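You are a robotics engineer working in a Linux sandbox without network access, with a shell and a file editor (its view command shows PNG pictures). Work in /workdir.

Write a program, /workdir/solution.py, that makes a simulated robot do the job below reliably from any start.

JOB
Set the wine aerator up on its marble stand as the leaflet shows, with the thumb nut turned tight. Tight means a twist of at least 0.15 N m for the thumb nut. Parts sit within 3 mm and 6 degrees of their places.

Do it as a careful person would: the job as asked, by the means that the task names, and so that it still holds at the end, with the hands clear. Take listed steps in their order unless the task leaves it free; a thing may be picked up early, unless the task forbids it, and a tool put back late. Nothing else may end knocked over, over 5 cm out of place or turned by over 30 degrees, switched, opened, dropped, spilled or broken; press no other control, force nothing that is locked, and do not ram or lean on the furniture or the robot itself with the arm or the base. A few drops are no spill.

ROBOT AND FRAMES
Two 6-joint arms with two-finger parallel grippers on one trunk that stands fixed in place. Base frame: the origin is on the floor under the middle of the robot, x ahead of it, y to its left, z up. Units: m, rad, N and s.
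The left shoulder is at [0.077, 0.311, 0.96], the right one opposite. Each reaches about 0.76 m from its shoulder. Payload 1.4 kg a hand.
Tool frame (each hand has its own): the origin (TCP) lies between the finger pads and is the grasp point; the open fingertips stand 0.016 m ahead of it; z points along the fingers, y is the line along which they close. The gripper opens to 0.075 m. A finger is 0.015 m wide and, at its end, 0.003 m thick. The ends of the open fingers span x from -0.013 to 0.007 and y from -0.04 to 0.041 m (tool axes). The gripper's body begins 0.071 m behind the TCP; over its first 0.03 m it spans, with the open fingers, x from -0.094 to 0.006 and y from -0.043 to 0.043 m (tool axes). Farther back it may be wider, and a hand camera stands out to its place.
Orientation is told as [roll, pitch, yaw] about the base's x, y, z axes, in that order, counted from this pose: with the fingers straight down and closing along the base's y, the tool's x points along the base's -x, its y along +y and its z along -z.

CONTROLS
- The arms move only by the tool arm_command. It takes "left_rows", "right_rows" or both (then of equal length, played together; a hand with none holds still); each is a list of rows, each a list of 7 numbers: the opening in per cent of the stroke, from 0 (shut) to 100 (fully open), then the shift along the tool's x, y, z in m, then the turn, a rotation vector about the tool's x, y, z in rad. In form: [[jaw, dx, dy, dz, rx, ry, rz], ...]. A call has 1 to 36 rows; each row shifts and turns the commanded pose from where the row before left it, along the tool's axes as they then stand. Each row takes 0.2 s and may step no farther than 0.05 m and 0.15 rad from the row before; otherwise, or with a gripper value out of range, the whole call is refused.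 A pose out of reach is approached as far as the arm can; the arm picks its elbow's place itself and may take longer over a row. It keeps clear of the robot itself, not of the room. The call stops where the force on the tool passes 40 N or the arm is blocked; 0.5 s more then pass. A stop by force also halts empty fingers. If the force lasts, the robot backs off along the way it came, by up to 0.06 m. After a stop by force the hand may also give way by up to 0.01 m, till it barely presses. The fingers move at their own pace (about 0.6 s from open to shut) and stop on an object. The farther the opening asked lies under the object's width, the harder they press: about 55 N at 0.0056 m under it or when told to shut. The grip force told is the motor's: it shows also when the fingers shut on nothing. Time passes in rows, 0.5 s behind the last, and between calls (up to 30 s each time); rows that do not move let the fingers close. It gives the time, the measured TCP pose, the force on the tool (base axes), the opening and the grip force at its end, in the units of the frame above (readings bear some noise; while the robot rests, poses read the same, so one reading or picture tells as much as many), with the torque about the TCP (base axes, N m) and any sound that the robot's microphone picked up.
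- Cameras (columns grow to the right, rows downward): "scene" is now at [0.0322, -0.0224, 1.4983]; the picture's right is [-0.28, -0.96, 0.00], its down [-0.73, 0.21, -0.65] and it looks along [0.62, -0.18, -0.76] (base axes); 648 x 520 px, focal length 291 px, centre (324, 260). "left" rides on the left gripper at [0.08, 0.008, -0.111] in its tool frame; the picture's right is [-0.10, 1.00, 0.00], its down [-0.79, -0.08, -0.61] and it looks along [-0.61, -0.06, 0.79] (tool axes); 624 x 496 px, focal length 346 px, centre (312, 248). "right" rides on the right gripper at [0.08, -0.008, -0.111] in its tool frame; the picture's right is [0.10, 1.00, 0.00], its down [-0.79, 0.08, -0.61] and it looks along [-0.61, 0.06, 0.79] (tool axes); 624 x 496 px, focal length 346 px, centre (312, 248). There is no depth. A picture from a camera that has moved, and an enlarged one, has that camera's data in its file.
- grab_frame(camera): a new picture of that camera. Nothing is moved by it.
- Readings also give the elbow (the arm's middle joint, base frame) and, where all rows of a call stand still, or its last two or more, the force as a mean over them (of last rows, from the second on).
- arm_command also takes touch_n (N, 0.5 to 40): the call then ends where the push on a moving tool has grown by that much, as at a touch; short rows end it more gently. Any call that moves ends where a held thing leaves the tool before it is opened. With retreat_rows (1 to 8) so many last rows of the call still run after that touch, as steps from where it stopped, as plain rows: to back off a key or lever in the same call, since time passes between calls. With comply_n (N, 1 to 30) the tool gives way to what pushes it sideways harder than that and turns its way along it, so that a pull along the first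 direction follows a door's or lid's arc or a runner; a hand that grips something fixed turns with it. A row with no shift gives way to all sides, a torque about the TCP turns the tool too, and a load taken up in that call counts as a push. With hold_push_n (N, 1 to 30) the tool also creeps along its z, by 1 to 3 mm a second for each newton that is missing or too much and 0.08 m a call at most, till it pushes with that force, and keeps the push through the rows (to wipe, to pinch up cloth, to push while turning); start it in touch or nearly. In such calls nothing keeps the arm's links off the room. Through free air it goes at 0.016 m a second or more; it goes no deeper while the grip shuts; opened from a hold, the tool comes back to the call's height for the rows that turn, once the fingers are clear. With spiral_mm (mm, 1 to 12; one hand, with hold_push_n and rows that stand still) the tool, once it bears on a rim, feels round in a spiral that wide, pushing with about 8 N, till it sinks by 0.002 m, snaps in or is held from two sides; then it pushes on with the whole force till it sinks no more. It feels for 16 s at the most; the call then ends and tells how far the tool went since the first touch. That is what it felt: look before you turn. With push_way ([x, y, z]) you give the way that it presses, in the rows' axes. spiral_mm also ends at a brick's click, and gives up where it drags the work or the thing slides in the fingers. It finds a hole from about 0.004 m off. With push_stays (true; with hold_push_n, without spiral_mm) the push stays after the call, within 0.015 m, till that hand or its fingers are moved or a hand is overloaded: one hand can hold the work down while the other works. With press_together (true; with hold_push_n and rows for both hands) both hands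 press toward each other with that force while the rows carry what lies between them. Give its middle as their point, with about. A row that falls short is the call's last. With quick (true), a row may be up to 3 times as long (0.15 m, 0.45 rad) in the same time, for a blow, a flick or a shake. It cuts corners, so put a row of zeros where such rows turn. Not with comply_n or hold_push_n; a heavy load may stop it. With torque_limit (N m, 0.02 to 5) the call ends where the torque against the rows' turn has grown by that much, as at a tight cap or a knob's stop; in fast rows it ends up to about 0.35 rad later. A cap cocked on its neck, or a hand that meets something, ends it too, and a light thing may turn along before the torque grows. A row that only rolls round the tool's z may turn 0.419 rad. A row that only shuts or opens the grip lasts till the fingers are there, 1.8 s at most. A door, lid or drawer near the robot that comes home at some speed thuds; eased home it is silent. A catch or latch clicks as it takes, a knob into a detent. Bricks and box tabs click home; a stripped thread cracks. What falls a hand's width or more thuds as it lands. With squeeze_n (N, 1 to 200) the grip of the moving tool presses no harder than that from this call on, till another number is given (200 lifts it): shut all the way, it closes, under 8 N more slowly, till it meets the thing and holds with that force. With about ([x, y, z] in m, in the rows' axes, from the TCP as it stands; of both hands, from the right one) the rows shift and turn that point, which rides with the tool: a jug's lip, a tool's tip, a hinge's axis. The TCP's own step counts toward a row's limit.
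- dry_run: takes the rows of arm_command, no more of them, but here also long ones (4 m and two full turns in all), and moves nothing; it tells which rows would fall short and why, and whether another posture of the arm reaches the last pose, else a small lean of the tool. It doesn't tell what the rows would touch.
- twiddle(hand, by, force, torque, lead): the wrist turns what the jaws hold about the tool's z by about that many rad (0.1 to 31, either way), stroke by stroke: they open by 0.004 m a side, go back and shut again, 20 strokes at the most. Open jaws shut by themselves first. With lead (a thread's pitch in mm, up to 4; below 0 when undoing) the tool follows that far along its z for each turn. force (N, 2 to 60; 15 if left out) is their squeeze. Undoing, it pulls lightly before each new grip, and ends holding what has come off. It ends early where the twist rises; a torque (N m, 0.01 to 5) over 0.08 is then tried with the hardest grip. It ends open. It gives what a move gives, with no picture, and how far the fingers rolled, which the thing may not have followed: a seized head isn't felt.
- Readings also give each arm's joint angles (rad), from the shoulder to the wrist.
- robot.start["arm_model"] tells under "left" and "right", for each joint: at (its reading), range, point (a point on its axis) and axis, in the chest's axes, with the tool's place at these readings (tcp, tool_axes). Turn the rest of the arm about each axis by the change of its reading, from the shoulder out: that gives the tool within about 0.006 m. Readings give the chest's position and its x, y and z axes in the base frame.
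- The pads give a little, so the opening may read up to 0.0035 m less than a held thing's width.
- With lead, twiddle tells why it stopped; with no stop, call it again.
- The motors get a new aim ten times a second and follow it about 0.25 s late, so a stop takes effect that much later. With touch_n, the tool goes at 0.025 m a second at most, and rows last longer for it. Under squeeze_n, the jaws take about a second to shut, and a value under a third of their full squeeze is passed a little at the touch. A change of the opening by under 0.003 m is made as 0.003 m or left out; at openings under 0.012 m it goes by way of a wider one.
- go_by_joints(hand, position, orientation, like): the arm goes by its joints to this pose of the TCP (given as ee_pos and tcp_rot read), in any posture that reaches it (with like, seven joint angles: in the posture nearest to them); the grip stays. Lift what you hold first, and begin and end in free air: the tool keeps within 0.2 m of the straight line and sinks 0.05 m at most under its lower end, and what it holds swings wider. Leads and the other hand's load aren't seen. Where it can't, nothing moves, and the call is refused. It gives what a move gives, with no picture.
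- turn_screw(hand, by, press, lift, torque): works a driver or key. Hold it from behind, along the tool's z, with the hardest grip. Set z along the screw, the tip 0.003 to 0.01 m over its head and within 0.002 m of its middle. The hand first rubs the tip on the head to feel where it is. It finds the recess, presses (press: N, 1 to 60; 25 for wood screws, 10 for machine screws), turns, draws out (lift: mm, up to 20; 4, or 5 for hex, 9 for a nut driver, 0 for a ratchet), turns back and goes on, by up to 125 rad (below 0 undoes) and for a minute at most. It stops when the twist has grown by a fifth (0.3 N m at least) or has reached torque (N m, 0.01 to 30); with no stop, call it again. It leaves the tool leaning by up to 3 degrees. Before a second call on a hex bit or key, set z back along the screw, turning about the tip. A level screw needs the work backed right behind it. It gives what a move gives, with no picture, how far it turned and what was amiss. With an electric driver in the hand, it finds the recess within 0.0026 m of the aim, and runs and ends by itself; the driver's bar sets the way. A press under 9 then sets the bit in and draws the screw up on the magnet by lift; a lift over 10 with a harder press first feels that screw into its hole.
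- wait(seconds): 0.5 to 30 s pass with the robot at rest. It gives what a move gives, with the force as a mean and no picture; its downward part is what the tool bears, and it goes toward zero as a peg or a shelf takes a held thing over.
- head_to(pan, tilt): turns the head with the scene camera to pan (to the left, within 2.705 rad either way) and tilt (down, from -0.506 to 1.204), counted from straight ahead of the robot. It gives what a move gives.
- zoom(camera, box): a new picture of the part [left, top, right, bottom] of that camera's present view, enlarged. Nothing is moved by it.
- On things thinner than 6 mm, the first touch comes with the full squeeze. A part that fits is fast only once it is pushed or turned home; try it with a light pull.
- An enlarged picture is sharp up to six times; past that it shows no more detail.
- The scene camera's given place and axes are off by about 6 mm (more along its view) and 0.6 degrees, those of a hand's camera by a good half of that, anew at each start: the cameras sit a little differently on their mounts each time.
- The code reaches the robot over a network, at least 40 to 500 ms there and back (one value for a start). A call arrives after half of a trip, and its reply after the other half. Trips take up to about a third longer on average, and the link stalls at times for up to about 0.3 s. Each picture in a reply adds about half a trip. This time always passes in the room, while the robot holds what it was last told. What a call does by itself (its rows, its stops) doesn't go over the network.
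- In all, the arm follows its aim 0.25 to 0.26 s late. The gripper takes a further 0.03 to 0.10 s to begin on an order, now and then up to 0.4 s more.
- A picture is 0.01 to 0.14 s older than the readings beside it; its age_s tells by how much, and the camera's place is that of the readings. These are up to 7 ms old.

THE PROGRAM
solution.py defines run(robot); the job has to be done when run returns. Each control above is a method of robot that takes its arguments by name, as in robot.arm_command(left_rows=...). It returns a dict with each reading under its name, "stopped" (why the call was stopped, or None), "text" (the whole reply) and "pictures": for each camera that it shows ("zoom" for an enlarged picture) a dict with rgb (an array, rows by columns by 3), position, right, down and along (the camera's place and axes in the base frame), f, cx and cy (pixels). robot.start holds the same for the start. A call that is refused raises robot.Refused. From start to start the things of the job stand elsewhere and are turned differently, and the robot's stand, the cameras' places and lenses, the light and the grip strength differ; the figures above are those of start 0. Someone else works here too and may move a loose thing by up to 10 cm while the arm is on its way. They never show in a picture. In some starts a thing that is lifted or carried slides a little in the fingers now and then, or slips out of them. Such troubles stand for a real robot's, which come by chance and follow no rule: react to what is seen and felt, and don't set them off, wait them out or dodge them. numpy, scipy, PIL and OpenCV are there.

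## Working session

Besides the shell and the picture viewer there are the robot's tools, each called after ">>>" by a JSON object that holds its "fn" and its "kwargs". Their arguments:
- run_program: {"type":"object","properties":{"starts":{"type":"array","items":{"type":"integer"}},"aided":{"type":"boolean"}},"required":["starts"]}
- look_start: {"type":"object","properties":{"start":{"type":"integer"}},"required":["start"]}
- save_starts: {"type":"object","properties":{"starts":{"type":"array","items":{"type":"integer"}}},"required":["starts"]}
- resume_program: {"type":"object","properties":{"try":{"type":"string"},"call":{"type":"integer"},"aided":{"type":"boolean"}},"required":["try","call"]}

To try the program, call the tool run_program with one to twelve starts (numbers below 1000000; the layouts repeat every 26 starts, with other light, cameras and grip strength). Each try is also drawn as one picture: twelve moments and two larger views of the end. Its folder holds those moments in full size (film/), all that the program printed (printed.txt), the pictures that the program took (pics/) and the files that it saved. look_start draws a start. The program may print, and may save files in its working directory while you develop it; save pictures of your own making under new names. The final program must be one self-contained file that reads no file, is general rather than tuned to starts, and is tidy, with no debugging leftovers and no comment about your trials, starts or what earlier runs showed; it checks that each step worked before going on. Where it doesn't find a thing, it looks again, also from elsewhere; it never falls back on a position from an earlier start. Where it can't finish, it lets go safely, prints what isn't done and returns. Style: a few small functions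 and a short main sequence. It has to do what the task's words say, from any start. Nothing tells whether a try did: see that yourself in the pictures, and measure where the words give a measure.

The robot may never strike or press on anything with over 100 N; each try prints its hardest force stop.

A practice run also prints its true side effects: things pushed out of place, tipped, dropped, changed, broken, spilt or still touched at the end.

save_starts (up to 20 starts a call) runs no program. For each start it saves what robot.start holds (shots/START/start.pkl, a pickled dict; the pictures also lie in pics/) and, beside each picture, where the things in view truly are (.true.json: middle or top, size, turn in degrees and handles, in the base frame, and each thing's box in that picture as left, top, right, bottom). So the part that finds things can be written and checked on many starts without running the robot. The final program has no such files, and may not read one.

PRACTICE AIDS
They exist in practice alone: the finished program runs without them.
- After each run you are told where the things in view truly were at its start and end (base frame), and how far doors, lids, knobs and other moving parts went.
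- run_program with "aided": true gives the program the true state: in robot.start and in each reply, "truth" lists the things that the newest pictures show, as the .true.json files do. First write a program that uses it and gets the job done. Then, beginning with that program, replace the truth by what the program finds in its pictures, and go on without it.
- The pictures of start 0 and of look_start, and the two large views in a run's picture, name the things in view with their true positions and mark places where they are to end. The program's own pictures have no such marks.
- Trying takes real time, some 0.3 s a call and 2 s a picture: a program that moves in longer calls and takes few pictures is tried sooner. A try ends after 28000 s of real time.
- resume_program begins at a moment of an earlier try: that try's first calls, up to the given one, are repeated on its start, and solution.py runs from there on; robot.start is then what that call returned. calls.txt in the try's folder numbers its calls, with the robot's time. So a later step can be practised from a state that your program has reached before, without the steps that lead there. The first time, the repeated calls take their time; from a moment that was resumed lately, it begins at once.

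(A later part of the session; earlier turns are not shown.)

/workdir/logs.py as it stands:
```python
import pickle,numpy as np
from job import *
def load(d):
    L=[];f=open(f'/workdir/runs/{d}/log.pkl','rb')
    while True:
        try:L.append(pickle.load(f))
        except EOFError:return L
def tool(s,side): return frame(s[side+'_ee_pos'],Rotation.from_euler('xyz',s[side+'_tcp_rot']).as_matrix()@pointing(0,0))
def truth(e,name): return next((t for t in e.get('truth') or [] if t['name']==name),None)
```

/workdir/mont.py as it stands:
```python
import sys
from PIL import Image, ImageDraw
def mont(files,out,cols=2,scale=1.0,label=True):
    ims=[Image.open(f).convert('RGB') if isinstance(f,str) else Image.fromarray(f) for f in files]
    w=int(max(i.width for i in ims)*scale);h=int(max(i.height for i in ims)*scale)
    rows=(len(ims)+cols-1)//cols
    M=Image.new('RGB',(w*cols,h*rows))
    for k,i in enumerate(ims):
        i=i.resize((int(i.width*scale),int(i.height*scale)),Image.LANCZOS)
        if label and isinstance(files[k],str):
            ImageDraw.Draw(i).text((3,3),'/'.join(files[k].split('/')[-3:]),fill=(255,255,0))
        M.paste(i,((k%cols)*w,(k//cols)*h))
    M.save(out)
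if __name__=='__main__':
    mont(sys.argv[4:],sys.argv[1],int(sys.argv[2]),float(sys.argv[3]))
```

```bash
cd /workdir && cat seeing.py cell.py
```

```text
from arms import *


class Head:
    """The scene camera; the first fits settle how it sits on its mount."""

    ZOOM, side = 6, 'scene'

    def __init__(self, robot):
        self.robot, self.mount, self.unsure = robot, np.eye(4), 1

    def aim(self, pan, tilt):
        self.robot.head_to(pan=pan, tilt=tilt)
        self.lens = self.robot.grab_frame(camera='scene')['pictures']['scene']
        self.pose = camera_pose(self.lens)

    def sway(self):
        return Play(self.pose[:3, 3], 0.006 * self.unsure, 0.01 * self.unsure)

    def learn(self, play):
        self.mount = inv(self.pose) @ play.motion() @ self.pose @ self.mount


def shoot(eye, points=None, margin=0.):
    """A view from a camera, enlarged round the points if there are any."""
    if points is None:
        picture = eye.robot.grab_frame(camera=eye.side)['pictures'][eye.side]
    else:
        lens = View(eye.lens, eye.pose @ eye.mount)
        u = lens.project((points[:, None] + margin * np.r_[np.eye(3), -np.eye(3)]).reshape(-1, 3)).clip(0, lens.size)
        half = lens.size / 2 * max((np.ptp(u, axis=0) / lens.size).max(), 1 / eye.ZOOM)
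        middle = np.clip((u.min(0) + u.max(0)) / 2, half, lens.size - half)
        picture = eye.robot.zoom(camera=eye.side, box=np.r_[middle - half, middle + half].tolist())['pictures']['zoom']
    if isinstance(eye, Hand):
        eye.reading = camera_pose(picture) @ inv(eye.told_mount)
    return View(picture, eye.pose @ eye.mount)


class Look:
    """A picture, and the poses of the camera and of the things that fit it best; a covered part is left as it is."""

    STILL = (0.0005, 0.005)

    def __init__(self, cell, eye, view, doubts):
        self.eye, self.view, self.sway = eye, view, eye.sway()
        self.covered = [part for part in cell.parts if part in doubts and not part.parent
                        and Outline(view, part, cell.seen, 100, False).bare < 0.2]
        self.doubts = {thing: doubt for thing, doubt in doubts.items() if thing not in self.covered}
        view.plays, self.bodies, plays = [self.sway], {}, {eye: [self.sway]}
        for thing in cell.seen:
            plays[thing] = [*plays.get(thing.parent, []), thing.play(*self.doubts.get(thing, self.STILL))]
            self.bodies[thing] = Body(thing.shape, thing.pose, *plays[thing])
        self.grippers = {hand: [Body(piece.shape, piece.pose, *plays.get(hand, [])) for piece in hand.gripper]
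                         for hand in cell.hands}
        self.scene = [*self.bodies.values(), *sum(self.grippers.values(), [])]

    def family(self, thing):
        """The bodies of a thing and of all that rides on it."""
        return [body for body in self.bodies.values() if self.bodies[thing].plays[-1] in body.plays]

    def seek(self):
        """Searches for the camera's own pose by all that it sees, then for each thing that is in doubt."""
        if self.sway.scale.any():
            search([self.view], list(self.bodies.values()), self.sway, self.scene)
        for thing, body in self.bodies.items():
            if thing in self.doubts:
                search([self.view], self.family(thing), body.plays[-1], self.scene)

    def fit(self, *more):
        """Fits everything together; gives the things in doubt that the picture does not show."""
        self.found = refine([self.view], [*self.bodies.values(), *more], self.scene)
        missed = [thing for thing in self.doubts
                  if share([o for o in self.found if o.body in self.family(thing)]) < thing.least]
        return missed + self.covered * int(share(self.found) < 0.5)

    def accept(self):
        self.eye.learn(self.sway)
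        for thing, body in self.bodies.items():
            if thing in self.doubts:
                thing.put(body.pose, thing.parent)
        return self


def examine(cell, eye, doubts, points=None):
    """Measures things, each with its expected shift and turn, and looks more widely if one is not there."""
    points = np.concatenate([thing.hull for thing in doubts]) if points is None else points
    for scale in (1, 3):
        wider = {thing: np.multiply(doubt, scale) for thing, doubt in doubts.items()}
        look = Look(cell, eye, shoot(eye, points, 0.004 + 10 * max(shift.max() for shift, _ in wider.values())), wider)
        look.seek()
        if not (missed := look.fit()):
            return look.accept()
    raise Mishap(f'the {missed[0].name} is not where it was')


def likelihood(pose):
    """Things mostly stand upright."""
    return 1 - min(0.12, 0.4 * norm(pose[:2, 2]))


def sightings(view, shape, attitudes, spot, half):
    """Scores and poses at which a shape, slid about a spot in each attitude, fits the picture best."""
    step = np.clip(shape.span * 0.03, 0.002, 0.006)
    slides = np.mgrid[-half[0]:half[0]:step, -half[1]:half[1]:step, :1].reshape(3, -1).T @ spot[:3, :3].T
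    shifts = (slides @ view.pose[:3, :3]).astype(np.float32)
    tolerance, found = 1.2 * step * view.f / norm((inv(view.pose) @ spot)[:3, 3]), []
    for attitude in attitudes:
        o = Outline(view, Body(shape, spot @ attitude), (), 50, False)
        points = carry(inv(view.pose), o.points).astype(np.float32) + shifts[:, None]
        score = o.score(view.centre.astype(np.float32) + view.f * points[..., :2] / points[..., 2:], tolerance)
        for _ in range(3):
            k = score.argmax()
            found.append((score[k] / (o.weight.sum() + 1e-6) * likelihood(attitude), view, frame(slides[k]) @ spot @ attitude))
            score[norm(slides - slides[k], axis=1) < 0.025] = 0
    return found


def best_fit(thing, found, others, count=7):
    """Fits the most promising sightings; gives the best share of edges, less if mostly hidden, and its pose."""
    tried, best = [], (0, None)
    for _, view, pose in sorted(found, key=lambda item: -item[0]):
        if any(norm(offset(pose, old) * np.repeat([100, 4], 3)) < 1 for old in tried):
            continue
        tried.append(pose)
        for rock in thing.ROCKS:
            play = Play(carry(pose, thing.shape.middle), (.003, .003, rock / 75), (rock, rock, .06))
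            body = Body(thing.shape, pose, play)
            search([view], [body], play, others, 1000)
            if outline := refine([view], [body], others):
                seen = share(outline) * min(1, outline[0].bare / 0.35) * likelihood(body.pose)
                best = max(best, (seen - 0.01 * play.x[3:5] @ play.x[3:5], body.pose), key=lambda item: item[0])
        if len(tried) == count or best[0] > 0.85:
            break
    return best


def study(cell, hand, part):
    """Finds how a part lies that may lean far or have slid in the fingers, by fitting it from many sides."""
    view, play, searches = shoot(hand, part.hull, 0.02), part.play(0.004, 0.35), [[]]
    for play.x in (np.zeros(6), *RNG.normal(size=(40, 6))):
        searches[0].append((0, view, part.spun(play.motion() @ part.pose)))
    for level in () if part.parent else (cell.board.hull[:, 2].min(), cell.board.hull[:, 2].max()):
        searches.append(sightings(view, part.shape, part.attitudes(), frame([*part.middle[:2], level]), (.02, .02)))
    others = [*(thing for thing in cell.seen if thing is not part), *hand.gripper]
    seen, pose = max((best_fit(part, found, others, 20) for found in searches), key=lambda fit: fit[0])
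    note('study', part.name, seen, pose)  # dev
    if seen < part.least + 0.05:
        raise Mishap(f'the {part.name} is not where it was')
    part.put(pose, part.parent)
from seeing import *

TABLE_HEIGHT = 0.77
PAD = np.array([-0.002, 0, 0.006])
YAWS, TILTS = np.radians(np.arange(0, 360, 15)), np.radians([15, 25, 33, 40, 47, 54, 62])
FLAT_TILTS = np.radians([72, 85, 100, -85, -70, -55, -40])
ALL_ROUND = spin(np.radians(np.arange(0, 360, 8)))


def lifted(pose, height):
    return frame(np.multiply.outer(height, UP)) @ pose


def backed(pose, length=0.055):
    return pose @ frame(np.multiply.outer(-length, UP))


def grasps(yaws, tilts, heights):
    """Tool poses with the pads on the z axis, by yaw and by kind."""
    yaw, tilt, height = (grid.reshape(len(yaws), -1) for grid in np.meshgrid(yaws, tilts, heights, indexing='ij'))
    return lifted(frame(R=pointing(yaw, tilt)) @ frame(-PAD), height)


class Part(Thing):
    """A part with its place on a base, the heights at which it halts over and in its seat, its grips, and the tilt at
    which it rests if it can lie on its side (mm, N and degrees)."""

    ROCKS = (0, 0.15)

    def __init__(self, name, shape, base, place, over, inside, width, heights, squeeze=30, side=None):
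        super().__init__(name, shape)
        self.base, self.place = base, frame(np.divide(place, 1000))
        self.over, self.inside = np.divide(over, 1000), np.divide(inside, 1000)
        self.width, self.opening, self.squeeze = width / 1000, min(width + 22, 75) / 1000, squeeze
        self.round, self.rise, self.thread = shape is not RING_ARM, max(self.over[0] + 0.011, 0.03), self.inside[-1]
        self.least = 0.5 if self.round else 0.62
        tilts = np.r_[TILTS, FLAT_TILTS] if side else TILTS
        self.grasps = grasps(YAWS if self.round else YAWS[::6], tilts, np.divide(heights, 1000))
        self.rests = [shape.resting(np.radians(tilt)) for tilt in ((0, side) if side else (0,))]

    @property
    def home(self):
        return self.base.pose @ self.place

    @property
    def mounted(self):
        return self.parent is self.base

    def play(self, shift, twist):
        if isinstance(self.parent, Hand):
            tool = self.parent.pose
            return Play(tool[:3, 3], shift * np.array([1, .5, 1]), twist * np.array([.3, 1, .3]), tool[:3, :3])
        if self.mounted:
            return Play(self.pose[:3, 3], shift * np.array([.3, .3, 1]), twist)
        return Play(self.middle, shift * np.array([1, 1, .5]), twist)

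    def attitudes(self):
        if not self.round:
            return ALL_ROUND @ self.rests[0]
        tilts = (0.4,) if self.rests[1:] else (0.35, 0.7)
        leaning = (turned @ self.shape.resting(tilt) for tilt in tilts for turned in spin(YAWS[::3]))
        return [np.eye(4), *leaning, *(turned @ lying for lying in self.rests[1:] for turned in ALL_ROUND)]

    def spun(self, pose):
        """A pose, turned about the part's axis to come nearest to its present one if it is round."""
        return pose @ spin(angle(UP, np.eye(3)[0], (inv(pose) @ self.pose)[:3, 0])) if self.round else pose


def block(name, x, y, z, parent=None, turned=np.eye(4)):
    """A box to keep out of, by its bounds in mm."""
    shape = Shape(sweep([(0, 0), (0, 1)], half=(1, 1), sides=4))
    shape.blocks = np.array([[0, np.ptp(x) / 2, np.ptp(y) / 2, 0, *z]]) / 1000
    return Thing(name, shape, parent, turned @ frame((np.mean(x) / 1000, np.mean(y) / 1000, 0)))


class Cell:
    """The robot's head and hands, and all that is known of the things on the table."""

    def __init__(self, robot):
        self.head, self.hands = Head(robot), [Hand(robot, side) for side in ('left', 'right')]
        self.board, self.stand, self.holder = Thing('board', BOARD), Thing('stand', STAND), Thing('holder', HOLDER)
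        self.cup = Part('drip cup', CUP, self.stand, (25, 0, 20), [9], [0], 57, [20.3])
        self.ring_arm = Part('ring arm', RING_ARM, self.stand, (-50, 0, 190), [35, 23], [13, 0], 26, [16.2, 23.2], 50)
        self.nut = Part('thumb nut', NUT, self.stand, (-50, 0, 210), [15], [7], 28, [16.7, 19.7], side=82)
        self.aerator = Part('aerator', AERATOR, self.ring_arm, (75, 0, -52), [64, 24], [11, 0], 52.6, [78.7], side=71)
        self.sieve = Part('sieve', SIEVE, self.aerator, (0, 0, 86), [18], [8, 0], 53, [28.2])
        self.parts = [self.cup, self.ring_arm, self.nut, self.aerator, self.sieve]
        self.threaded = self.tight = False
        self.room = [block('table', (-900, 900), (-900, 900), (-500, -9), self.board),
                     block('leaflet', (-900, 900), (0, 900), (-100, 600), self.board,
                           frame((0, 0.105, -0.009), turn((-0.62, 0, 0)))),
                     block('shelf', (-900, 900), (280, 900), (0, 1200), self.board),
                     block('trunk', (-300, 165), (-430, 430), (0, 855)),
                     *(block('shoulder', (-50, 110), (y - 75, y + 75), (0, 985)) for y in (-311, 311))]

    @property
    def seen(self):
        return [thing for thing in (self.board, self.stand, self.holder, *self.parts) if thing.local is not None]

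    @property
    def missing(self):
        return [part for part in self.parts if part.local is None]

    @property
    def last(self):
        return next((part for part in self.parts[::-1] if part.mounted), None)

    @property
    def next(self):
        return next((part for part in self.parts if not part.mounted), None)

    @property
    def setbacks(self):
        return len(self.hands[0].misses)

    def other(self, hand):
        return self.hands[hand is self.hands[0]]

    def obstacles(self, hand, *but):
        return [thing for thing in (*self.seen, *self.room, self.other(hand))
                if thing is not hand.load and thing not in but]


# ---------------------------------------------------------------- finding things

def waiting_pose(cell, hand):
    """Where a hand is out of the head's view of the work: at rest, or with a load over the board's end."""
    if not hand.load:
        return hand.rest
    ends = cell.board.pose @ frame([(x, 0, 0.12) for x in (-0.27, 0.27)])
    poses = ends[np.argmin(norm(ends[:, :3, 3] - hand.rest[:3, 3], axis=1))] @ spin(YAWS) @ inv(hand.load.local)
    q = hand.joints(poses)
    room = hand.clearances(q, hand.gap, cell.obstacles(hand), True).min(0).clip(None, 0.03)
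    return poses[np.argmax(100 * room + 10 * hand.arm.slack(q).clip(None, 0.3) - abs(q[:, 4] - np.pi / 2))]


def park(cell):
    for hand in cell.hands:
        if norm(offset(hand.pose, goal := waiting_pose(cell, hand))) > 0.1:
            unknown = [block('work', (380, 900), (-900, 900), (0, 1050)), cell.other(hand)]
            hand.travel(goal, unknown if cell.board.local is None else cell.obstacles(hand))


def vantages(cell, hand, point):
    """The free poses, from the easiest on, in which a hand's camera looks down on a point."""
    poses = frame(point + 0.19 * UP, pointing(YAWS, np.radians(30)))
    poses[:, :2, 3] -= 0.17 * unit(poses[:, :2, 2])
    q = hand.joints(poses)
    room, slack = hand.clearances(q, hand.gap, cell.obstacles(hand)).min(0), hand.arm.slack(q)
    order = np.argsort(abs(q[:, 4] - np.pi / 2) - 20 * room.clip(None, 0.05) - 5 * slack.clip(None, 0.2))
    return [poses[k] for k in order if room[k] > 0.015 and slack[k] > 0.02]


def calibrate(cell, hand):
    """Shows the stand to a hand's camera, to learn how the arm and the camera differ from what they tell."""
    for pose in vantages(cell, hand, cell.stand.pose[:3, 3])[:3]:
        hand.travel(pose, cell.obstacles(hand))
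        view = shoot(hand)
        look = Look(cell, hand, view, {cell.stand: Look.STILL})
        look.seek()
        look.fit()
        mount, fingers = Play(view.guess[:3, 3], (.0015, .0015, .004), .004, view.guess[:3, :3]), look.grippers[hand][:2]
        view.plays.append(mount)
        search([view], fingers, mount, look.scene)
        if not look.fit(*fingers):
            hand.mount, hand.calibrated = inv(hand.pose) @ mount.motion() @ view.guess, True
            return look.accept()
    raise Mishap('the hand camera does not see the stand')


def go_to(cell, hand, pose):
    """Takes a hand to a pose at the work, with the other hand out of its way."""
    if norm(offset(cell.other(hand).pose, cell.other(hand).rest)) > 0.1:
        park(cell)
    if not hand.calibrated:
        calibrate(cell, hand)
    hand.travel(pose, cell.obstacles(hand))


def region(spot, half, height):
    return carry(spot, [(x * half[0], y * half[1], z) for x in (-1, 1) for y in (-1, 1) for z in (0, height)])


def find_stand(cell):
    """Searches the table for the stand: straight ahead, and then to either side."""
    for pan in (0., -0.6, 0.6):
        cell.head.aim(pan, 0.95)
        spot = spin(pan) @ frame((0.47, 0, TABLE_HEIGHT))
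        view = shoot(cell.head, region(spot, (.25, .35), .03))
        seen, pose = best_fit(cell.stand, sightings(view, STAND, ALL_ROUND, spot, (.22, .3)), [])
        note('found stand', seen, pose)  # dev
        if seen > 0.5:
            cell.stand.put(pose)
            return examine(cell, cell.head, {cell.stand: (0.003, 0.03)})
    raise Mishap('the stand is not to be seen')


def survey(cell):
    """Finds the stand and the board under it, and sets the head's camera by them."""
    find_stand(cell)
    spot, yaws = frame(cell.stand.pose[:3, 3]), spin(np.radians(np.arange(-180, 0, 2)))
    view = shoot(cell.head, region(spot, (.25, .3), 0))
    seen, pose = best_fit(cell.board, sightings(view, BOARD, yaws, spot, (.15, .15)), [cell.stand])
    note('found board', seen, pose)  # dev
    if seen < 0.5:
        raise Mishap('the board is not to be seen')
    cell.board.put(pose)
    cell.holder.put(pose @ HOLDER_ON_BOARD, cell.board)
    examine(cell, cell.head, {cell.board: (0.003, 0.01), cell.stand: (0.003, 0.02)})
    cell.head.unsure = 0


def in_the_open(cell, part, view, found):
    """Those sightings of a part in a view that lie neither in nor wholly behind another thing."""
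    poses, others = np.array([pose for *_, pose in found]), [other for other in cell.seen if other is not cell.board]
    solid = [other for other in others if (part, other) != (cell.aerator, cell.holder)]
    inside = np.min([other.distance(carry(poses, part.shape.middle)) for other in solid], 0) < 0.002
    points = carry(poses, part.shape.points[::len(part.shape.points) // 12])
    behind = hidden(view, points.reshape(-1, 3), others).reshape(len(poses), -1).mean(1) > 0.7
    return [f for f, covered in zip(found, inside | behind) if not covered]


def find_parts(cell, eye, spots, half, sure):
    """Searches round some spots, in enlarged pictures, for the missing parts, and takes the surest finds first."""
    views = [shoot(eye, region(spot, np.add(half, (.035, .01)), .04)) for spot in spots if cell.missing]
    found = {part: {view: sightings(view, part.shape, part.attitudes(), spot, half) for view, spot in zip(views, spots)}
             for part in cell.missing}
    while cell.missing:
        fits = {part: best_fit(part, [f for item in found[part].items() for f in in_the_open(cell, part, *item)], cell.seen)
                for part in cell.missing}
        surest = max(fits, key=lambda part: (fits[part][0] > sure) * fits[part][0] * part.shape.span)
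        note('found', surest.name, *fits[surest])  # dev
        if fits[surest][0] <= sure:
            return
        surest.put(fits[surest][1])


def scout(cell):
    """Searches the board with the hands' cameras for what the head does not see."""
    for x, hand in product((0.17, -0.17, 0), cell.hands):
        spot = cell.board.pose @ frame((x, 0, 0))
        for pose in RNG.permutation(vantages(cell, hand, spot[:3, 3])[:9])[:2]:
            if cell.missing:
                go_to(cell, hand, pose)
                with suppress(Mishap):
                    examine(cell, hand, {cell.board: Look.STILL})
                find_parts(cell, hand, [spot], (.1, .11), 0.7)


def check_seat(part):
    """Makes sure that a part, as just measured, sits in its place; gives the height at which it stands over it."""
    off = offset(part.spun(part.home), part.pose)
    note('  seat', part.name, off)  # dev
    seated = norm(off[:2]) < 0.003 and -0.004 < off[2] < part.thread + 0.004 and norm(off[3:]) < 0.1
    part.put(part.pose, part.base if seated else None)
    if not seated:
        raise Mishap(f'the {part.name} does not sit in its place')
    height = np.clip(off[2], 0, 1.3 * part.thread)
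    part.local = lifted(part.place, height) if part.round else frame(part.place[:3, 3], part.local[:3, :3])
    return height


def review(cell, part):
    """Measures a loose part, or the one last placed, anew from the head, and forgets it if it is not there."""
    try:
        examine(cell, cell.head, {part: (0.003, 0.03)})
    except Mishap:
        part.parent = part.local = None
        return
    if part in (cell.last, cell.next):
        with suppress(Mishap):
            check_seat(part)


def take_stock(cell):
    """Checks from the head where everything is, and searches for what has gone or has twice been hard to take."""
    park(cell)
    if cell.board.local is None:
        survey(cell)
    try:
        examine(cell, cell.head, {cell.stand: (0.003, 0.03)})
    except Mishap:
        find_stand(cell)
    if any(hand.load for hand in cell.hands):
        return
    afresh = cell.setbacks % 3 == 2
    for part in cell.seen[3:]:
        if afresh and part is cell.next and part.middle[2] < cell.stand.middle[2]:
            part.local = None
        elif part.parent is None or part is cell.last and not (part is cell.nut and cell.threaded):
            review(cell, part)
    on_table = [cell.board.pose @ frame((x, -0.03, 0)) for x in (-.285, -.095, .095, .285)]
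    for spots, half in (on_table, (.1, .15)), ([lifted(cell.stand.pose, 0.02)], (.08, .052)):
        find_parts(cell, cell.head, spots, half, 0.7 if afresh else 0.57)
    if (part := cell.next) in cell.missing:
        part.put(part.home, part.base)
        review(cell, part)
    scout(cell)
```

```bash
cd /workdir && ls runs | tail -30 && ls runs/043_start107 && sed -n 55,80p runs/043_start107/calls.txt | cut -c1-260 && cat runs/043_start107/printed.txt | head -30
```

```text
039_start44
039_start47
039_start51
039_start66
039_start92
039_start96
040_start92
042_start27
042_start31
042_start35
042_start45
042_start46
042_start74
042_start77
042_start92
043_start104
043_start105
043_start107
043_start109
043_start111
043_start115
043_start118
043_start119
043_start122
043_start123
043_start126
043_start129
044_start104
045_start104
046_start104
calls.txt
film
film.png
pics
printed.txt
solution.py
55 89.6 s arm_command
56 90.4 s arm_command
57 90.5 s zoom
58 92.2 s arm_command
59 93.0 s arm_command
60 93.0 s zoom
61 94.7 s arm_command
62 95.5 s arm_command
63 96.5 s arm_command
64 97.9 s arm_command
65 98.0 s zoom
66 105.5 s arm_command
67 105.5 s zoom
68 108.1 s arm_command
69 108.2 s zoom
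70 110.2 s arm_command
71 111.2 s arm_command
72 112.8 s arm_command
73 116.8 s arm_command
74 116.8 s zoom
75 117.4 s zoom
76 118.0 s zoom
77 118.6 s zoom
78 119.1 s zoom
79 119.7 s zoom
80 126.1 s arm_command
A step failed: stopped in row 5 (right hand): the held thing left the tool; the commanded pose is now the measured one
A step failed: the ring arm is not to be seen
A step failed: the ring arm is not to be seen
A step failed: the ring arm is not to be seen
A step failed: the ring arm is not to be seen
A step failed: the ring arm is not to be seen
A step failed: the ring arm is not to be seen
A step failed: the ring arm is not to be seen
A step failed: the ring arm is not to be seen
A step failed: the ring arm is not to be seen
Not done: place the ring arm, place the thumb nut, tighten the thumb nut, place the aerator, place the sieve
```

```bash
cd /workdir && cat drops.sh tr.sh mis.sh slips.py res.py harness.py stub.py droptest.py
```

```text
#!/bin/bash
# drops.sh run: the true motion at every drop or stop
for d in /workdir/runs/$1_start*; do grep -B3 "move.*\(left the tool\|passed its limit\|blocked\)" $d/trace.txt | grep "TRUE\|stopped" | sed "s/^/$(basename $d | cut -c10-) /; s/  */ /g; s/ d \[.*deg F/ F/; s/; the commanded.*//; s/(the readings.*//" | cut -c1-150; done
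#!/bin/bash
# tr.sh run_start from to [m]: compact trace between two call numbers (m = with moves)
f=$(ls -d /workdir/runs/$1)/trace.txt
awk -v a=$2 -v b=$3 '{n=substr($1,2)+0; if(n>=a&&n<=b) print}' $f | { if [ "$4" = m ]; then cat; else grep -v "      move"; fi; } | grep -v "CHECKPOINT\| real " | sed 's/ sway \[0. 0. 0.\]mm \[0. 0. 0.\]deg//; s/  */ /g; s/\[ /[/g; s/ \]/]/g; s/ [0-9]*s\]/]/' | cut -c1-170
#!/bin/bash
# mis.sh run: mishaps, escalations and stops of each start
for d in /workdir/runs/$1_start*; do echo "== $(basename $d)"; grep "MISHAP\|MISSED\|stopped\|Traceback\|Error" $d/trace.txt | sed 's/sway.*deg//; s/move \(left\|right\).*gap/gap/; s/  */ /g' | cut -c1-${2:-130}; done
"""dev: how high and far the hand was when a part slipped out, and how the part landed"""
import sys,glob,os
from logs import *
for d in sorted(sum([glob.glob(f'runs/{r}_start*') for r in sys.argv[1:]],[])):
    if not os.path.exists(d+'/log.pkl'): continue
    L=load(os.path.basename(d)); g=None
    for k,e in enumerate(L):
        if 'squeeze_n' in e['args']: g=e
        if 'left the tool' in (e.get('stopped') or '') and g:
            s='left' if 'left_rows' in e['args'] else 'right'
            p0=np.array(g['state'][s+'_ee_pos']); dp=(np.array(e['state'][s+'_ee_pos'])-p0)*1000
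            t=min(g['truth'],key=lambda t:norm(np.array(t['centre'])-p0)) if g.get('truth') else None
            t2=t and next((truth(x,t['name']) for x in L[k+2:] if truth(x,t['name'])),None)
            print(d[5:],e['n'],t and t['name'],'up',round(dp[2]),'side',round(norm(dp[:2])),'dt',round(e['time_s']-g['time_s'],1),'landed',t2 and (np.round((np.array(t2['centre'])-t['centre'])*1000),t2['tilt']))
"""dev: solution.py for resuming; reads resume.json {try, call, steps}"""
import sys,json; sys.path.insert(0,'/workdir')
import job, harness, traceback, upg
def run(robot):
    cfg=json.load(open('/workdir/resume.json'))
    robot=harness.Rec(robot); harness.install(job,robot)
    try:
        cell,=harness.restore(f"/workdir/runs/{cfg['try']}/ck_{cfg['call']}.pkl")
        upg.upgrade(cell,robot)
        exec(cfg['code'],dict(vars(job),cell=cell,robot=robot,note=harness.note))
    except Exception: harness.note(traceback.format_exc()); print(traceback.format_exc()[-300:])
"""dev only: logging robot wrapper"""
import sys,pickle,time,os,numpy as np
try:
    import threadpoolctl; threadpoolctl.threadpool_limits(1)
except Exception: pass
np.set_printoptions(precision=4,suppress=True,linewidth=170)
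MINE=('marble aerator stand','drip cup','ring arm','wine aerator','sediment sieve','thumb nut')
class Rec:
    def __init__(s,robot):
        s.r=robot; s.start=robot.start; s.Refused=robot.Refused; s.n=0; s.last=dict(robot.start); s.truth={}; s.t0=time.time()
        s._add('start',{},robot.start)
    def _add(s,n,k,r):
        e={a:b for a,b in r.items() if a!='pictures'}
        e['pictures']={a:{x:y for x,y in p.items() if x!='rgb'} for a,p in r.get('pictures',{}).items()}
        e['call']=n;e['args']=k;e['n']=s.n;e['tag']=''
        s.last.update({a:b for a,b in r.items() if a!='pictures'})
        for t in r.get('truth') or []:
            o=s.truth.get(t['name'])
            if o and t['name'] in MINE and s.n and np.linalg.norm(np.subtract(o['centre'],t['centre']))>0.0035: note('  TRUE',t['name'],o['centre'],'->',t['centre'],'yaw',t['yaw'],'tilt',t['tilt'])
            s.truth[t['name']]=t
        e['state']={a:b for a,b in s.last.items() if a not in('text','arm_model','pictures','truth')}
        with open('log.pkl','ab') as f: pickle.dump(e,f)
    def __getattr__(s,n):
        if n.startswith('__'): raise AttributeError(n)
        def f(**k):
            r=getattr(s.r,n)(**k); s.n+=1; s._add(n,k,r)
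            return r
        return f
    def __reduce__(s): return (type(None),())

import cv2, traceback
LOG=[None]; ROBOT=[None]
def fmt(a):
    if isinstance(a,np.ndarray):
        if a.shape==(4,4): return f"p{(a[:3,3]*1000).round(1)} yaw{np.degrees(np.arctan2(a[1,0],a[0,0])):.1f} tilt{np.degrees(np.arccos(np.clip(a[2,2],-1,1))):.1f}"
        if a.shape==(6,): return f"{(a[:3]*1000).round(1)}mm {np.degrees(a[3:]).round(1)}deg"
    if isinstance(a,(float,np.floating)): return f"{a:.4g}"
    if isinstance(a,tuple): return '('+','.join(fmt(x) for x in a)+')'
    return str(a)
def note(*a):
    r=ROBOT[0]
    with open('trace.txt','a') as f: f.write((f"[{r.n} {r.last.get('time_s',0):.0f}s] " if isinstance(r,Rec) else '')+' '.join(fmt(x) for x in a)+'\n')
def install(job,robot,overlays=True):
    """patch logging into the program's modules"""
    import seeing,viz,arms,cell
    ROBOT[0]=robot; job.note=cell.note=seeing.note=arms.note=note; os.makedirs('ov',exist_ok=True)
    def checkpoint(c):
        truth_error(c); save(f'{robot.n}',c); note('   real',round(time.time()-robot.t0),'cpu',round(time.process_time()))
    job.checkpoint=checkpoint
    if hasattr(seeing.Look,'_fit'): return
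    seeing.Look._fit=seeing.Look.fit
    init=seeing.Look.__init__
    def snap(s,c,eye,view,doubts):
        with open(f'ov/{getattr(ROBOT[0],"n",0):04d}.pkl','wb') as f:
            Small(f).dump((c,eye,doubts,view.f,view.centre,view.guess,cv2.imencode('.jpg',view.rgb,[1,97])[1].tobytes()))
        init(s,c,eye,view,doubts)
    seeing.Look.__init__=snap
    def fit(s,*more):
        r=s._fit(*more); n=getattr(ROBOT[0],'n',0)
        txt=' '.join(f"{t.name.split()[-1]}{seeing.share([o for o in s.found if o.body in s.family(t)]):.2f}" for t in s.doubts)+(f' COVERED{seeing.share(s.found):.2f}' if s.covered else '')
        note('    fit',s.eye.side,f'x{s.view.f/s.eye.lens["f"]:.1f}',txt,'sway',s.sway.scale@s.sway.x,'MISSED' if r else '')
        if overlays:
            cv2.imwrite(f'ov/{n:04d}.jpg',viz.overlay(s.view,list(s.bodies.values()),s.scene,text=f'{n} '+txt)[:,:,::-1])
        return r
    seeing.Look.fit=fit
    arms.Hand._command=arms.Hand.command
    def command(s,moves,**k):
        why=s._command(moves,**k); L=ROBOT[0].last
        note('      move',s.side,len(moves),'d',np.r_[moves[:,:3,3].sum(0),arms.rotvec(moves).sum(0)],'F',np.array(L[s.side+'_force']),'T',np.array(L[s.side+'_torque']),'gap',s.gap,why or '')
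        return why
    arms.Hand.command=command
class P(pickle.Pickler):
    def persistent_id(s,o):
        import parts
        if isinstance(o,Rec): return 'robot'
        if isinstance(o,parts.Shape):
            for k,v in vars(parts).items():
                if v is o: return k
class Small(P):
    def persistent_id(s,o):
        if isinstance(o,np.ndarray) and o.size>600: return 'robot'
        return P.persistent_id(s,o)
def load_look(path):
    import geo
    c,eye,doubts,f,centre,guess,jpg=U(open(path,'rb')).load()
    return c,eye,geo.View(dict(rgb=cv2.imdecode(np.frombuffer(jpg,np.uint8),1),f=f,cx=centre[0]+.5,cy=centre[1]+.5),guess),doubts
class U(pickle.Unpickler):
    def persistent_load(s,k):
        import parts
        return ROBOT[0] if k=='robot' else getattr(parts,k)
def save(name,*state):
    with open(f'ck_{name}.pkl','wb') as f: P(f).dump((ROBOT[0].n,state))
    note('CHECKPOINT',name,'call',ROBOT[0].n)
def restore(path):
    n,state=U(open(path,'rb')).load(); ROBOT[0].n=n
    return state
def truth_error(cell):
    import json
    N={'stand':'marble aerator stand','sieve':'sediment sieve','aerator':'wine aerator'}
    T=ROBOT[0].truth; out=[]
    if N['stand'] not in T: return
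    d0=cell.stand.middle-T[N['stand']]['centre']
    for p in cell.parts:
        t=T.get(N.get(p.name,p.name))
        if t and p.local is not None: out.append(f"{p.name.split()[-1]}{((p.middle-t['centre']-d0)*1000).round().astype(int)}")
    note('vs truth: stand',(d0*1000).round(),*out)
import sys; sys.path.insert(0,'/workdir')
import job, harness, traceback
def run(robot):
    robot=harness.Rec(robot); harness.install(job,robot)
    try: job.run(robot)
    except Exception: harness.note(traceback.format_exc()); print(traceback.format_exc()[-300:])
"""dev: mounts the ring arm and the aerator only, and lets the aerator go on its way once"""
import sys; sys.path.insert(0,'/workdir')
import job, arms, harness, traceback, numpy as np, os
def run(robot):
    robot=harness.Rec(robot); harness.install(job,robot)
    init=job.Cell.__init__; undone=job.undone; command=arms.Hand.command; left=[1]
    k=int(np.random.default_rng(int(abs(robot.start['left_ee_pos'][0]*1e4)+abs(robot.start['right_ee_pos'][1]*1e4))).integers(0,4))
    def new(s,r): init(s,r); s.parts=[s.ring_arm,s.aerator,s.cup,s.nut,s.sieve]
    job.Cell.__init__=new
    job.undone=lambda c:[(w,s) for w,s in undone(c) if 'ring' in w or 'aerator' in w]
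    def drop(s,moves,**o):
        if left and s.load and s.load.name=='aerator' and sys._getframe(2).f_code.co_name=='travel':
            left.pop(); rows=np.c_[np.where(np.arange(len(moves))<k,0,85),moves[:,:3,3],arms.rotvec(moves)][:k+3].tolist()
            s.read(robot.arm_command(**{s.side+'_rows':rows})); s.jaw=85.; harness.note('DROP at row',k); s.grip(.075)
            return 'the held thing left the tool'
        return command(s,moves,**o)
    arms.Hand.command=drop
    try: job.run(robot)
    except Exception: harness.note(traceback.format_exc()); print(traceback.format_exc()[-300:])
```

View /workdir/runs/043_start107/film.png

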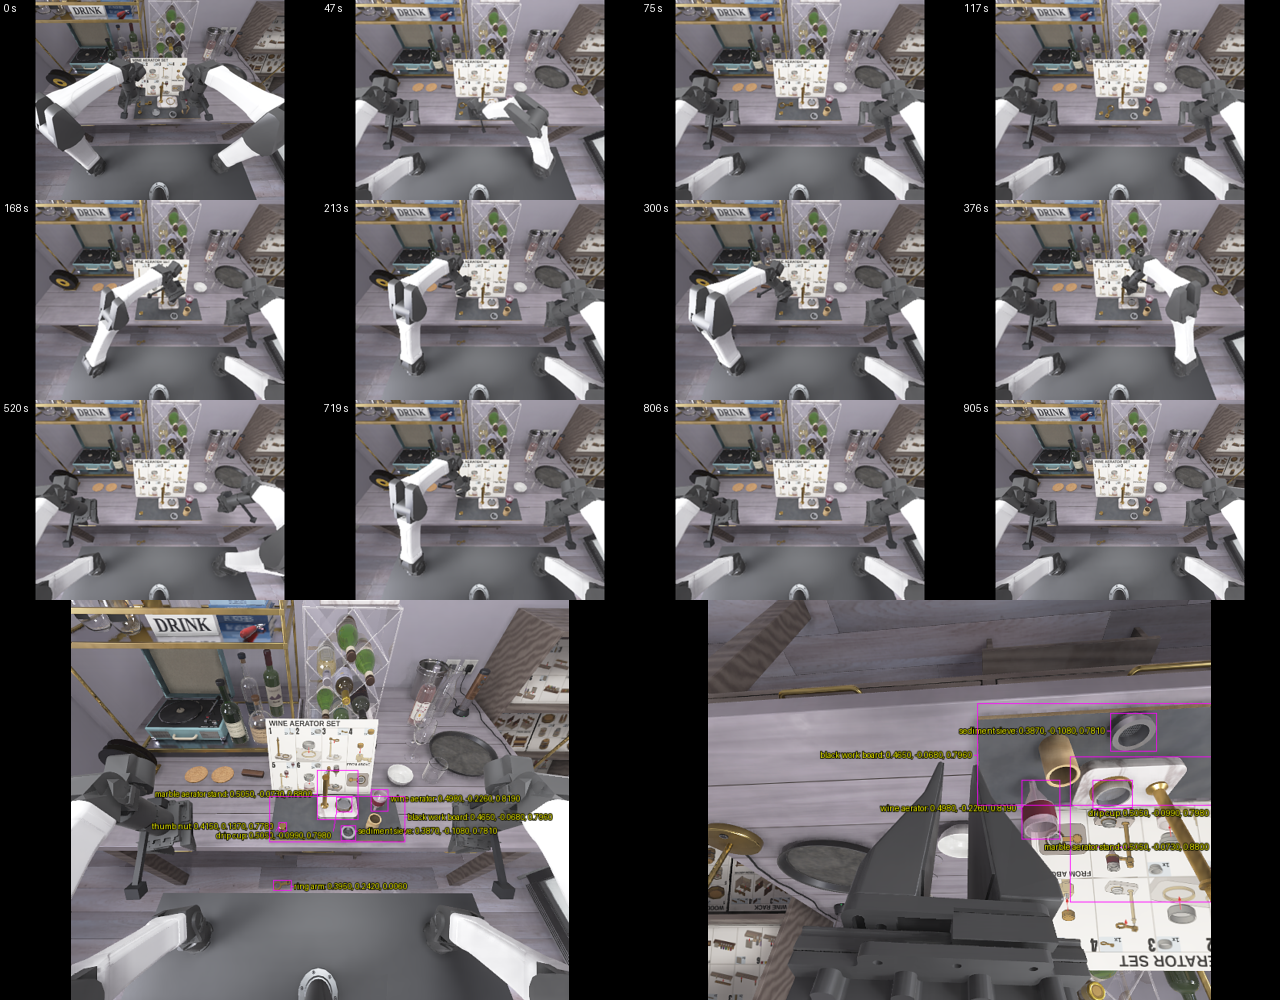

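```bash
cd /workdir && ls runs/043_start107/pics | head -60 | tr '\n' ' '; ls runs/043_start107/film; python slips.py 0* 2>/dev/null | tail -5; python slips.py 018 019 022 026 035 038 039 042
```

```text
000_left.json 000_left.png 000_right.json 000_right.png 000_scene.json 000_scene.png 005_scene.json 005_scene.png 006_zoom.json 006_zoom.png 007_zoom.json 007_zoom.png 008_zoom.json 008_zoom.png 009_zoom.json 009_zoom.png 010_zoom.json 010_zoom.png 011_zoom.json 011_zoom.png 013_zoom.json 013_zoom.png 014_zoom.json 014_zoom.png 015_zoom.json 015_zoom.png 018_right.json 018_right.png 020_zoom.json 020_zoom.png 024_zoom.json 024_zoom.png 027_zoom.json 027_zoom.png 033_zoom.json 033_zoom.png 036_zoom.json 036_zoom.png 038_zoom.json 038_zoom.png 040_zoom.json 040_zoom.png 042_zoom.json 042_zoom.png 045_zoom.json 045_zoom.png 048_zoom.json 048_zoom.png 051_zoom.json 051_zoom.png 054_zoom.json 054_zoom.png 055_zoom.json 055_zoom.png 056_zoom.json 056_zoom.png 057_zoom.json 057_zoom.png 058_zoom.json 058_zoom.png 00_0s.png
01_47s.png
02_75s.png
03_117s.png
04_168s.png
05_213s.png
06_300s.png
07_376s.png
08_520s.png
09_719s.png
10_806s.png
11_905s.png
039_start44 127 thumb nut up 29 side 1 dt 4.1 landed (array([-2.,  0.,  0.]), 0)
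039_start66 347 wine aerator up 62 side 2 dt 3.0 landed (array([0., 0., 0.]), 0)
039_start92 28 drip cup up 66 side 147 dt 6.4 landed (array([ 87., -28.,  16.]), 41)
039_start96 31 drip cup up 65 side 134 dt 7.5 landed (array([  -9., -136.,   20.]), 0)
042_start74 58 ring arm up 45 side 1 dt 2.1 landed (array([-4.,  1.,  0.]), 0)
018_start5 26 drip cup up 33 side 2 dt 4.2 landed (array([0., 0., 0.]), 0)
022_start38 117 thumb nut up 135 side 36 dt 6.3 landed (array([11.,  4.,  0.]), 0)
022_start38 141 thumb nut up 139 side 29 dt 6.0 landed (array([10., -4.,  0.]), 0)
022_start38 422 sediment sieve up 31 side 2 dt 7.3 landed (array([-6., -3.,  0.]), 0)
035_start14 66 drip cup up 75 side 94 dt 6.1 landed (array([ 35., -24.,   0.]), 0)
035_start19 106 ring arm up 165 side 50 dt 6.8 landed (array([ 17., -29.,   0.]), 0)
038_start66 26 drip cup up 30 side 2 dt 5.1 landed (array([0., 0., 0.]), 0)
038_start66 380 wine aerator up 74 side 1 dt 2.6 landed (array([0., 0., 0.]), 0)
038_start92 119 coaster up 0 side 0 dt 3.9 landed (array([0., 0., 0.]), 0)
039_start44 127 thumb nut up 29 side 1 dt 4.1 landed (array([-2.,  0.,  0.]), 0)
039_start66 347 wine aerator up 62 side 2 dt 3.0 landed (array([0., 0., 0.]), 0)
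039_start92 28 drip cup up 66 side 147 dt 6.4 landed (array([ 87., -28.,  16.]), 41)
039_start96 31 drip cup up 65 side 134 dt 7.5 landed (array([  -9., -136.,   20.]), 0)
042_start74 58 ring arm up 45 side 1 dt 2.1 landed (array([-4.,  1.,  0.]), 0)
```

```bash
cd /workdir && ls runs/043_start107/pics | tail -n +61 | grep png | head -24 | tr '\n' ' '; python - <<'E'
import json,glob,numpy as np
for f in sorted(glob.glob('runs/043_start107/pics/0[5-9]*_zoom.json'))[:22]:
    j=json.load(open(f)); print(f[-13:], np.round(j['position'],3), np.round(j['along'],2), j.get('camera',''))
E
sed -n 80,100p runs/043_start107/calls.txt
```

```text
059_zoom.png 062_left.png 065_zoom.png 068_zoom.png 071_zoom.png 077_zoom.png 080_zoom.png 082_zoom.png 088_zoom.png 089_zoom.png 091_zoom.png 092_zoom.png 093_zoom.png 094_zoom.png 097_zoom.png 099_zoom.png 102_zoom.png 108_zoom.png 118_zoom.png 119_zoom.png 120_zoom.png 121_zoom.png 122_zoom.png 123_zoom.png 051_zoom.json [ 0.333 -0.097  0.887] [ 0.99  0.02 -0.17] 
054_zoom.json [ 0.03  -0.     1.492] [ 0.58 -0.   -0.81] 
055_zoom.json [ 0.03  -0.     1.492] [ 0.58 -0.   -0.81] 
056_zoom.json [ 0.03  -0.     1.492] [ 0.58 -0.   -0.81] 
057_zoom.json [ 0.03  -0.     1.492] [ 0.58 -0.   -0.81] 
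058_zoom.json [ 0.03  -0.     1.492] [ 0.58 -0.   -0.81] 
059_zoom.json [ 0.03  -0.     1.492] [ 0.58 -0.   -0.81] 
065_zoom.json [0.378 0.065 0.937] [ 0.78 -0.03 -0.63] 
068_zoom.json [0.377 0.068 0.923] [ 0.77 -0.02 -0.63] 
071_zoom.json [0.385 0.07  0.899] [ 0.78 -0.02 -0.63] 
077_zoom.json [0.39  0.069 0.928] [ 0.77 -0.03 -0.63] 
080_zoom.json [0.437 0.196 0.926] [-0.32 -0.75 -0.57] 
082_zoom.json [0.438 0.193 0.894] [-0.33 -0.75 -0.57] 
088_zoom.json [ 0.03  -0.     1.492] [ 0.58 -0.   -0.81] 
089_zoom.json [ 0.03  -0.     1.492] [ 0.58 -0.   -0.81] 
091_zoom.json [ 0.03  -0.     1.492] [ 0.58 -0.   -0.81] 
092_zoom.json [ 0.03  -0.     1.492] [ 0.58 -0.   -0.81] 
093_zoom.json [ 0.03  -0.     1.492] [ 0.58 -0.   -0.81] 
094_zoom.json [ 0.03  -0.     1.492] [ 0.58 -0.   -0.81] 
097_zoom.json [ 0.333 -0.08   0.855] [ 0.29  0.95 -0.08] 
099_zoom.json [ 0.338 -0.072  0.841] [ 0.28  0.96 -0.08] 
80 126.1 s arm_command
81 126.2 s zoom
82 127.7 s arm_command
83 127.8 s zoom
84 129.5 s arm_command
85 130.3 s arm_command
86 130.4 s zoom
87 131.9 s arm_command
88 132.7 s arm_command
89 134.2 s arm_command
90 135.6 s arm_command
91 135.7 s zoom
92 141.6 s arm_command
93 142.3 s arm_command
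94 143.1 s arm_command
95 144.1 s arm_command
96 145.5 s arm_command
97 146.9 s arm_command
98 150.5 s arm_command
99 150.6 s zoom
100 151.2 s zoom
```

```bash
cd /workdir && P=runs/043_start107/pics; python mont.py tmp/m.png 4 0.55 $P/071_zoom.png $P/077_zoom.png $P/080_zoom.png $P/082_zoom.png $P/088_zoom.png $P/089_zoom.png $P/091_zoom.png $P/094_zoom.png $P/097_zoom.png $P/099_zoom.png $P/102_zoom.png $P/108_zoom.png; python - <<'E'
import json,glob,numpy as np
for n in (102,108,118,119):
    j=json.load(open(f'runs/043_start107/pics/{n:03d}_zoom.json')); print(n, np.round(j['position'],3), np.round(j['along'],2))
E
```

```text
102 [ 0.343 -0.05   0.821] [ 0.28  0.96 -0.07]
108 [ 0.345 -0.046  0.856] [ 0.29  0.95 -0.09]
118 [ 0.03  -0.     1.492] [ 0.58 -0.   -0.81]
119 [ 0.03  -0.     1.492] [ 0.58 -0.   -0.81]
```

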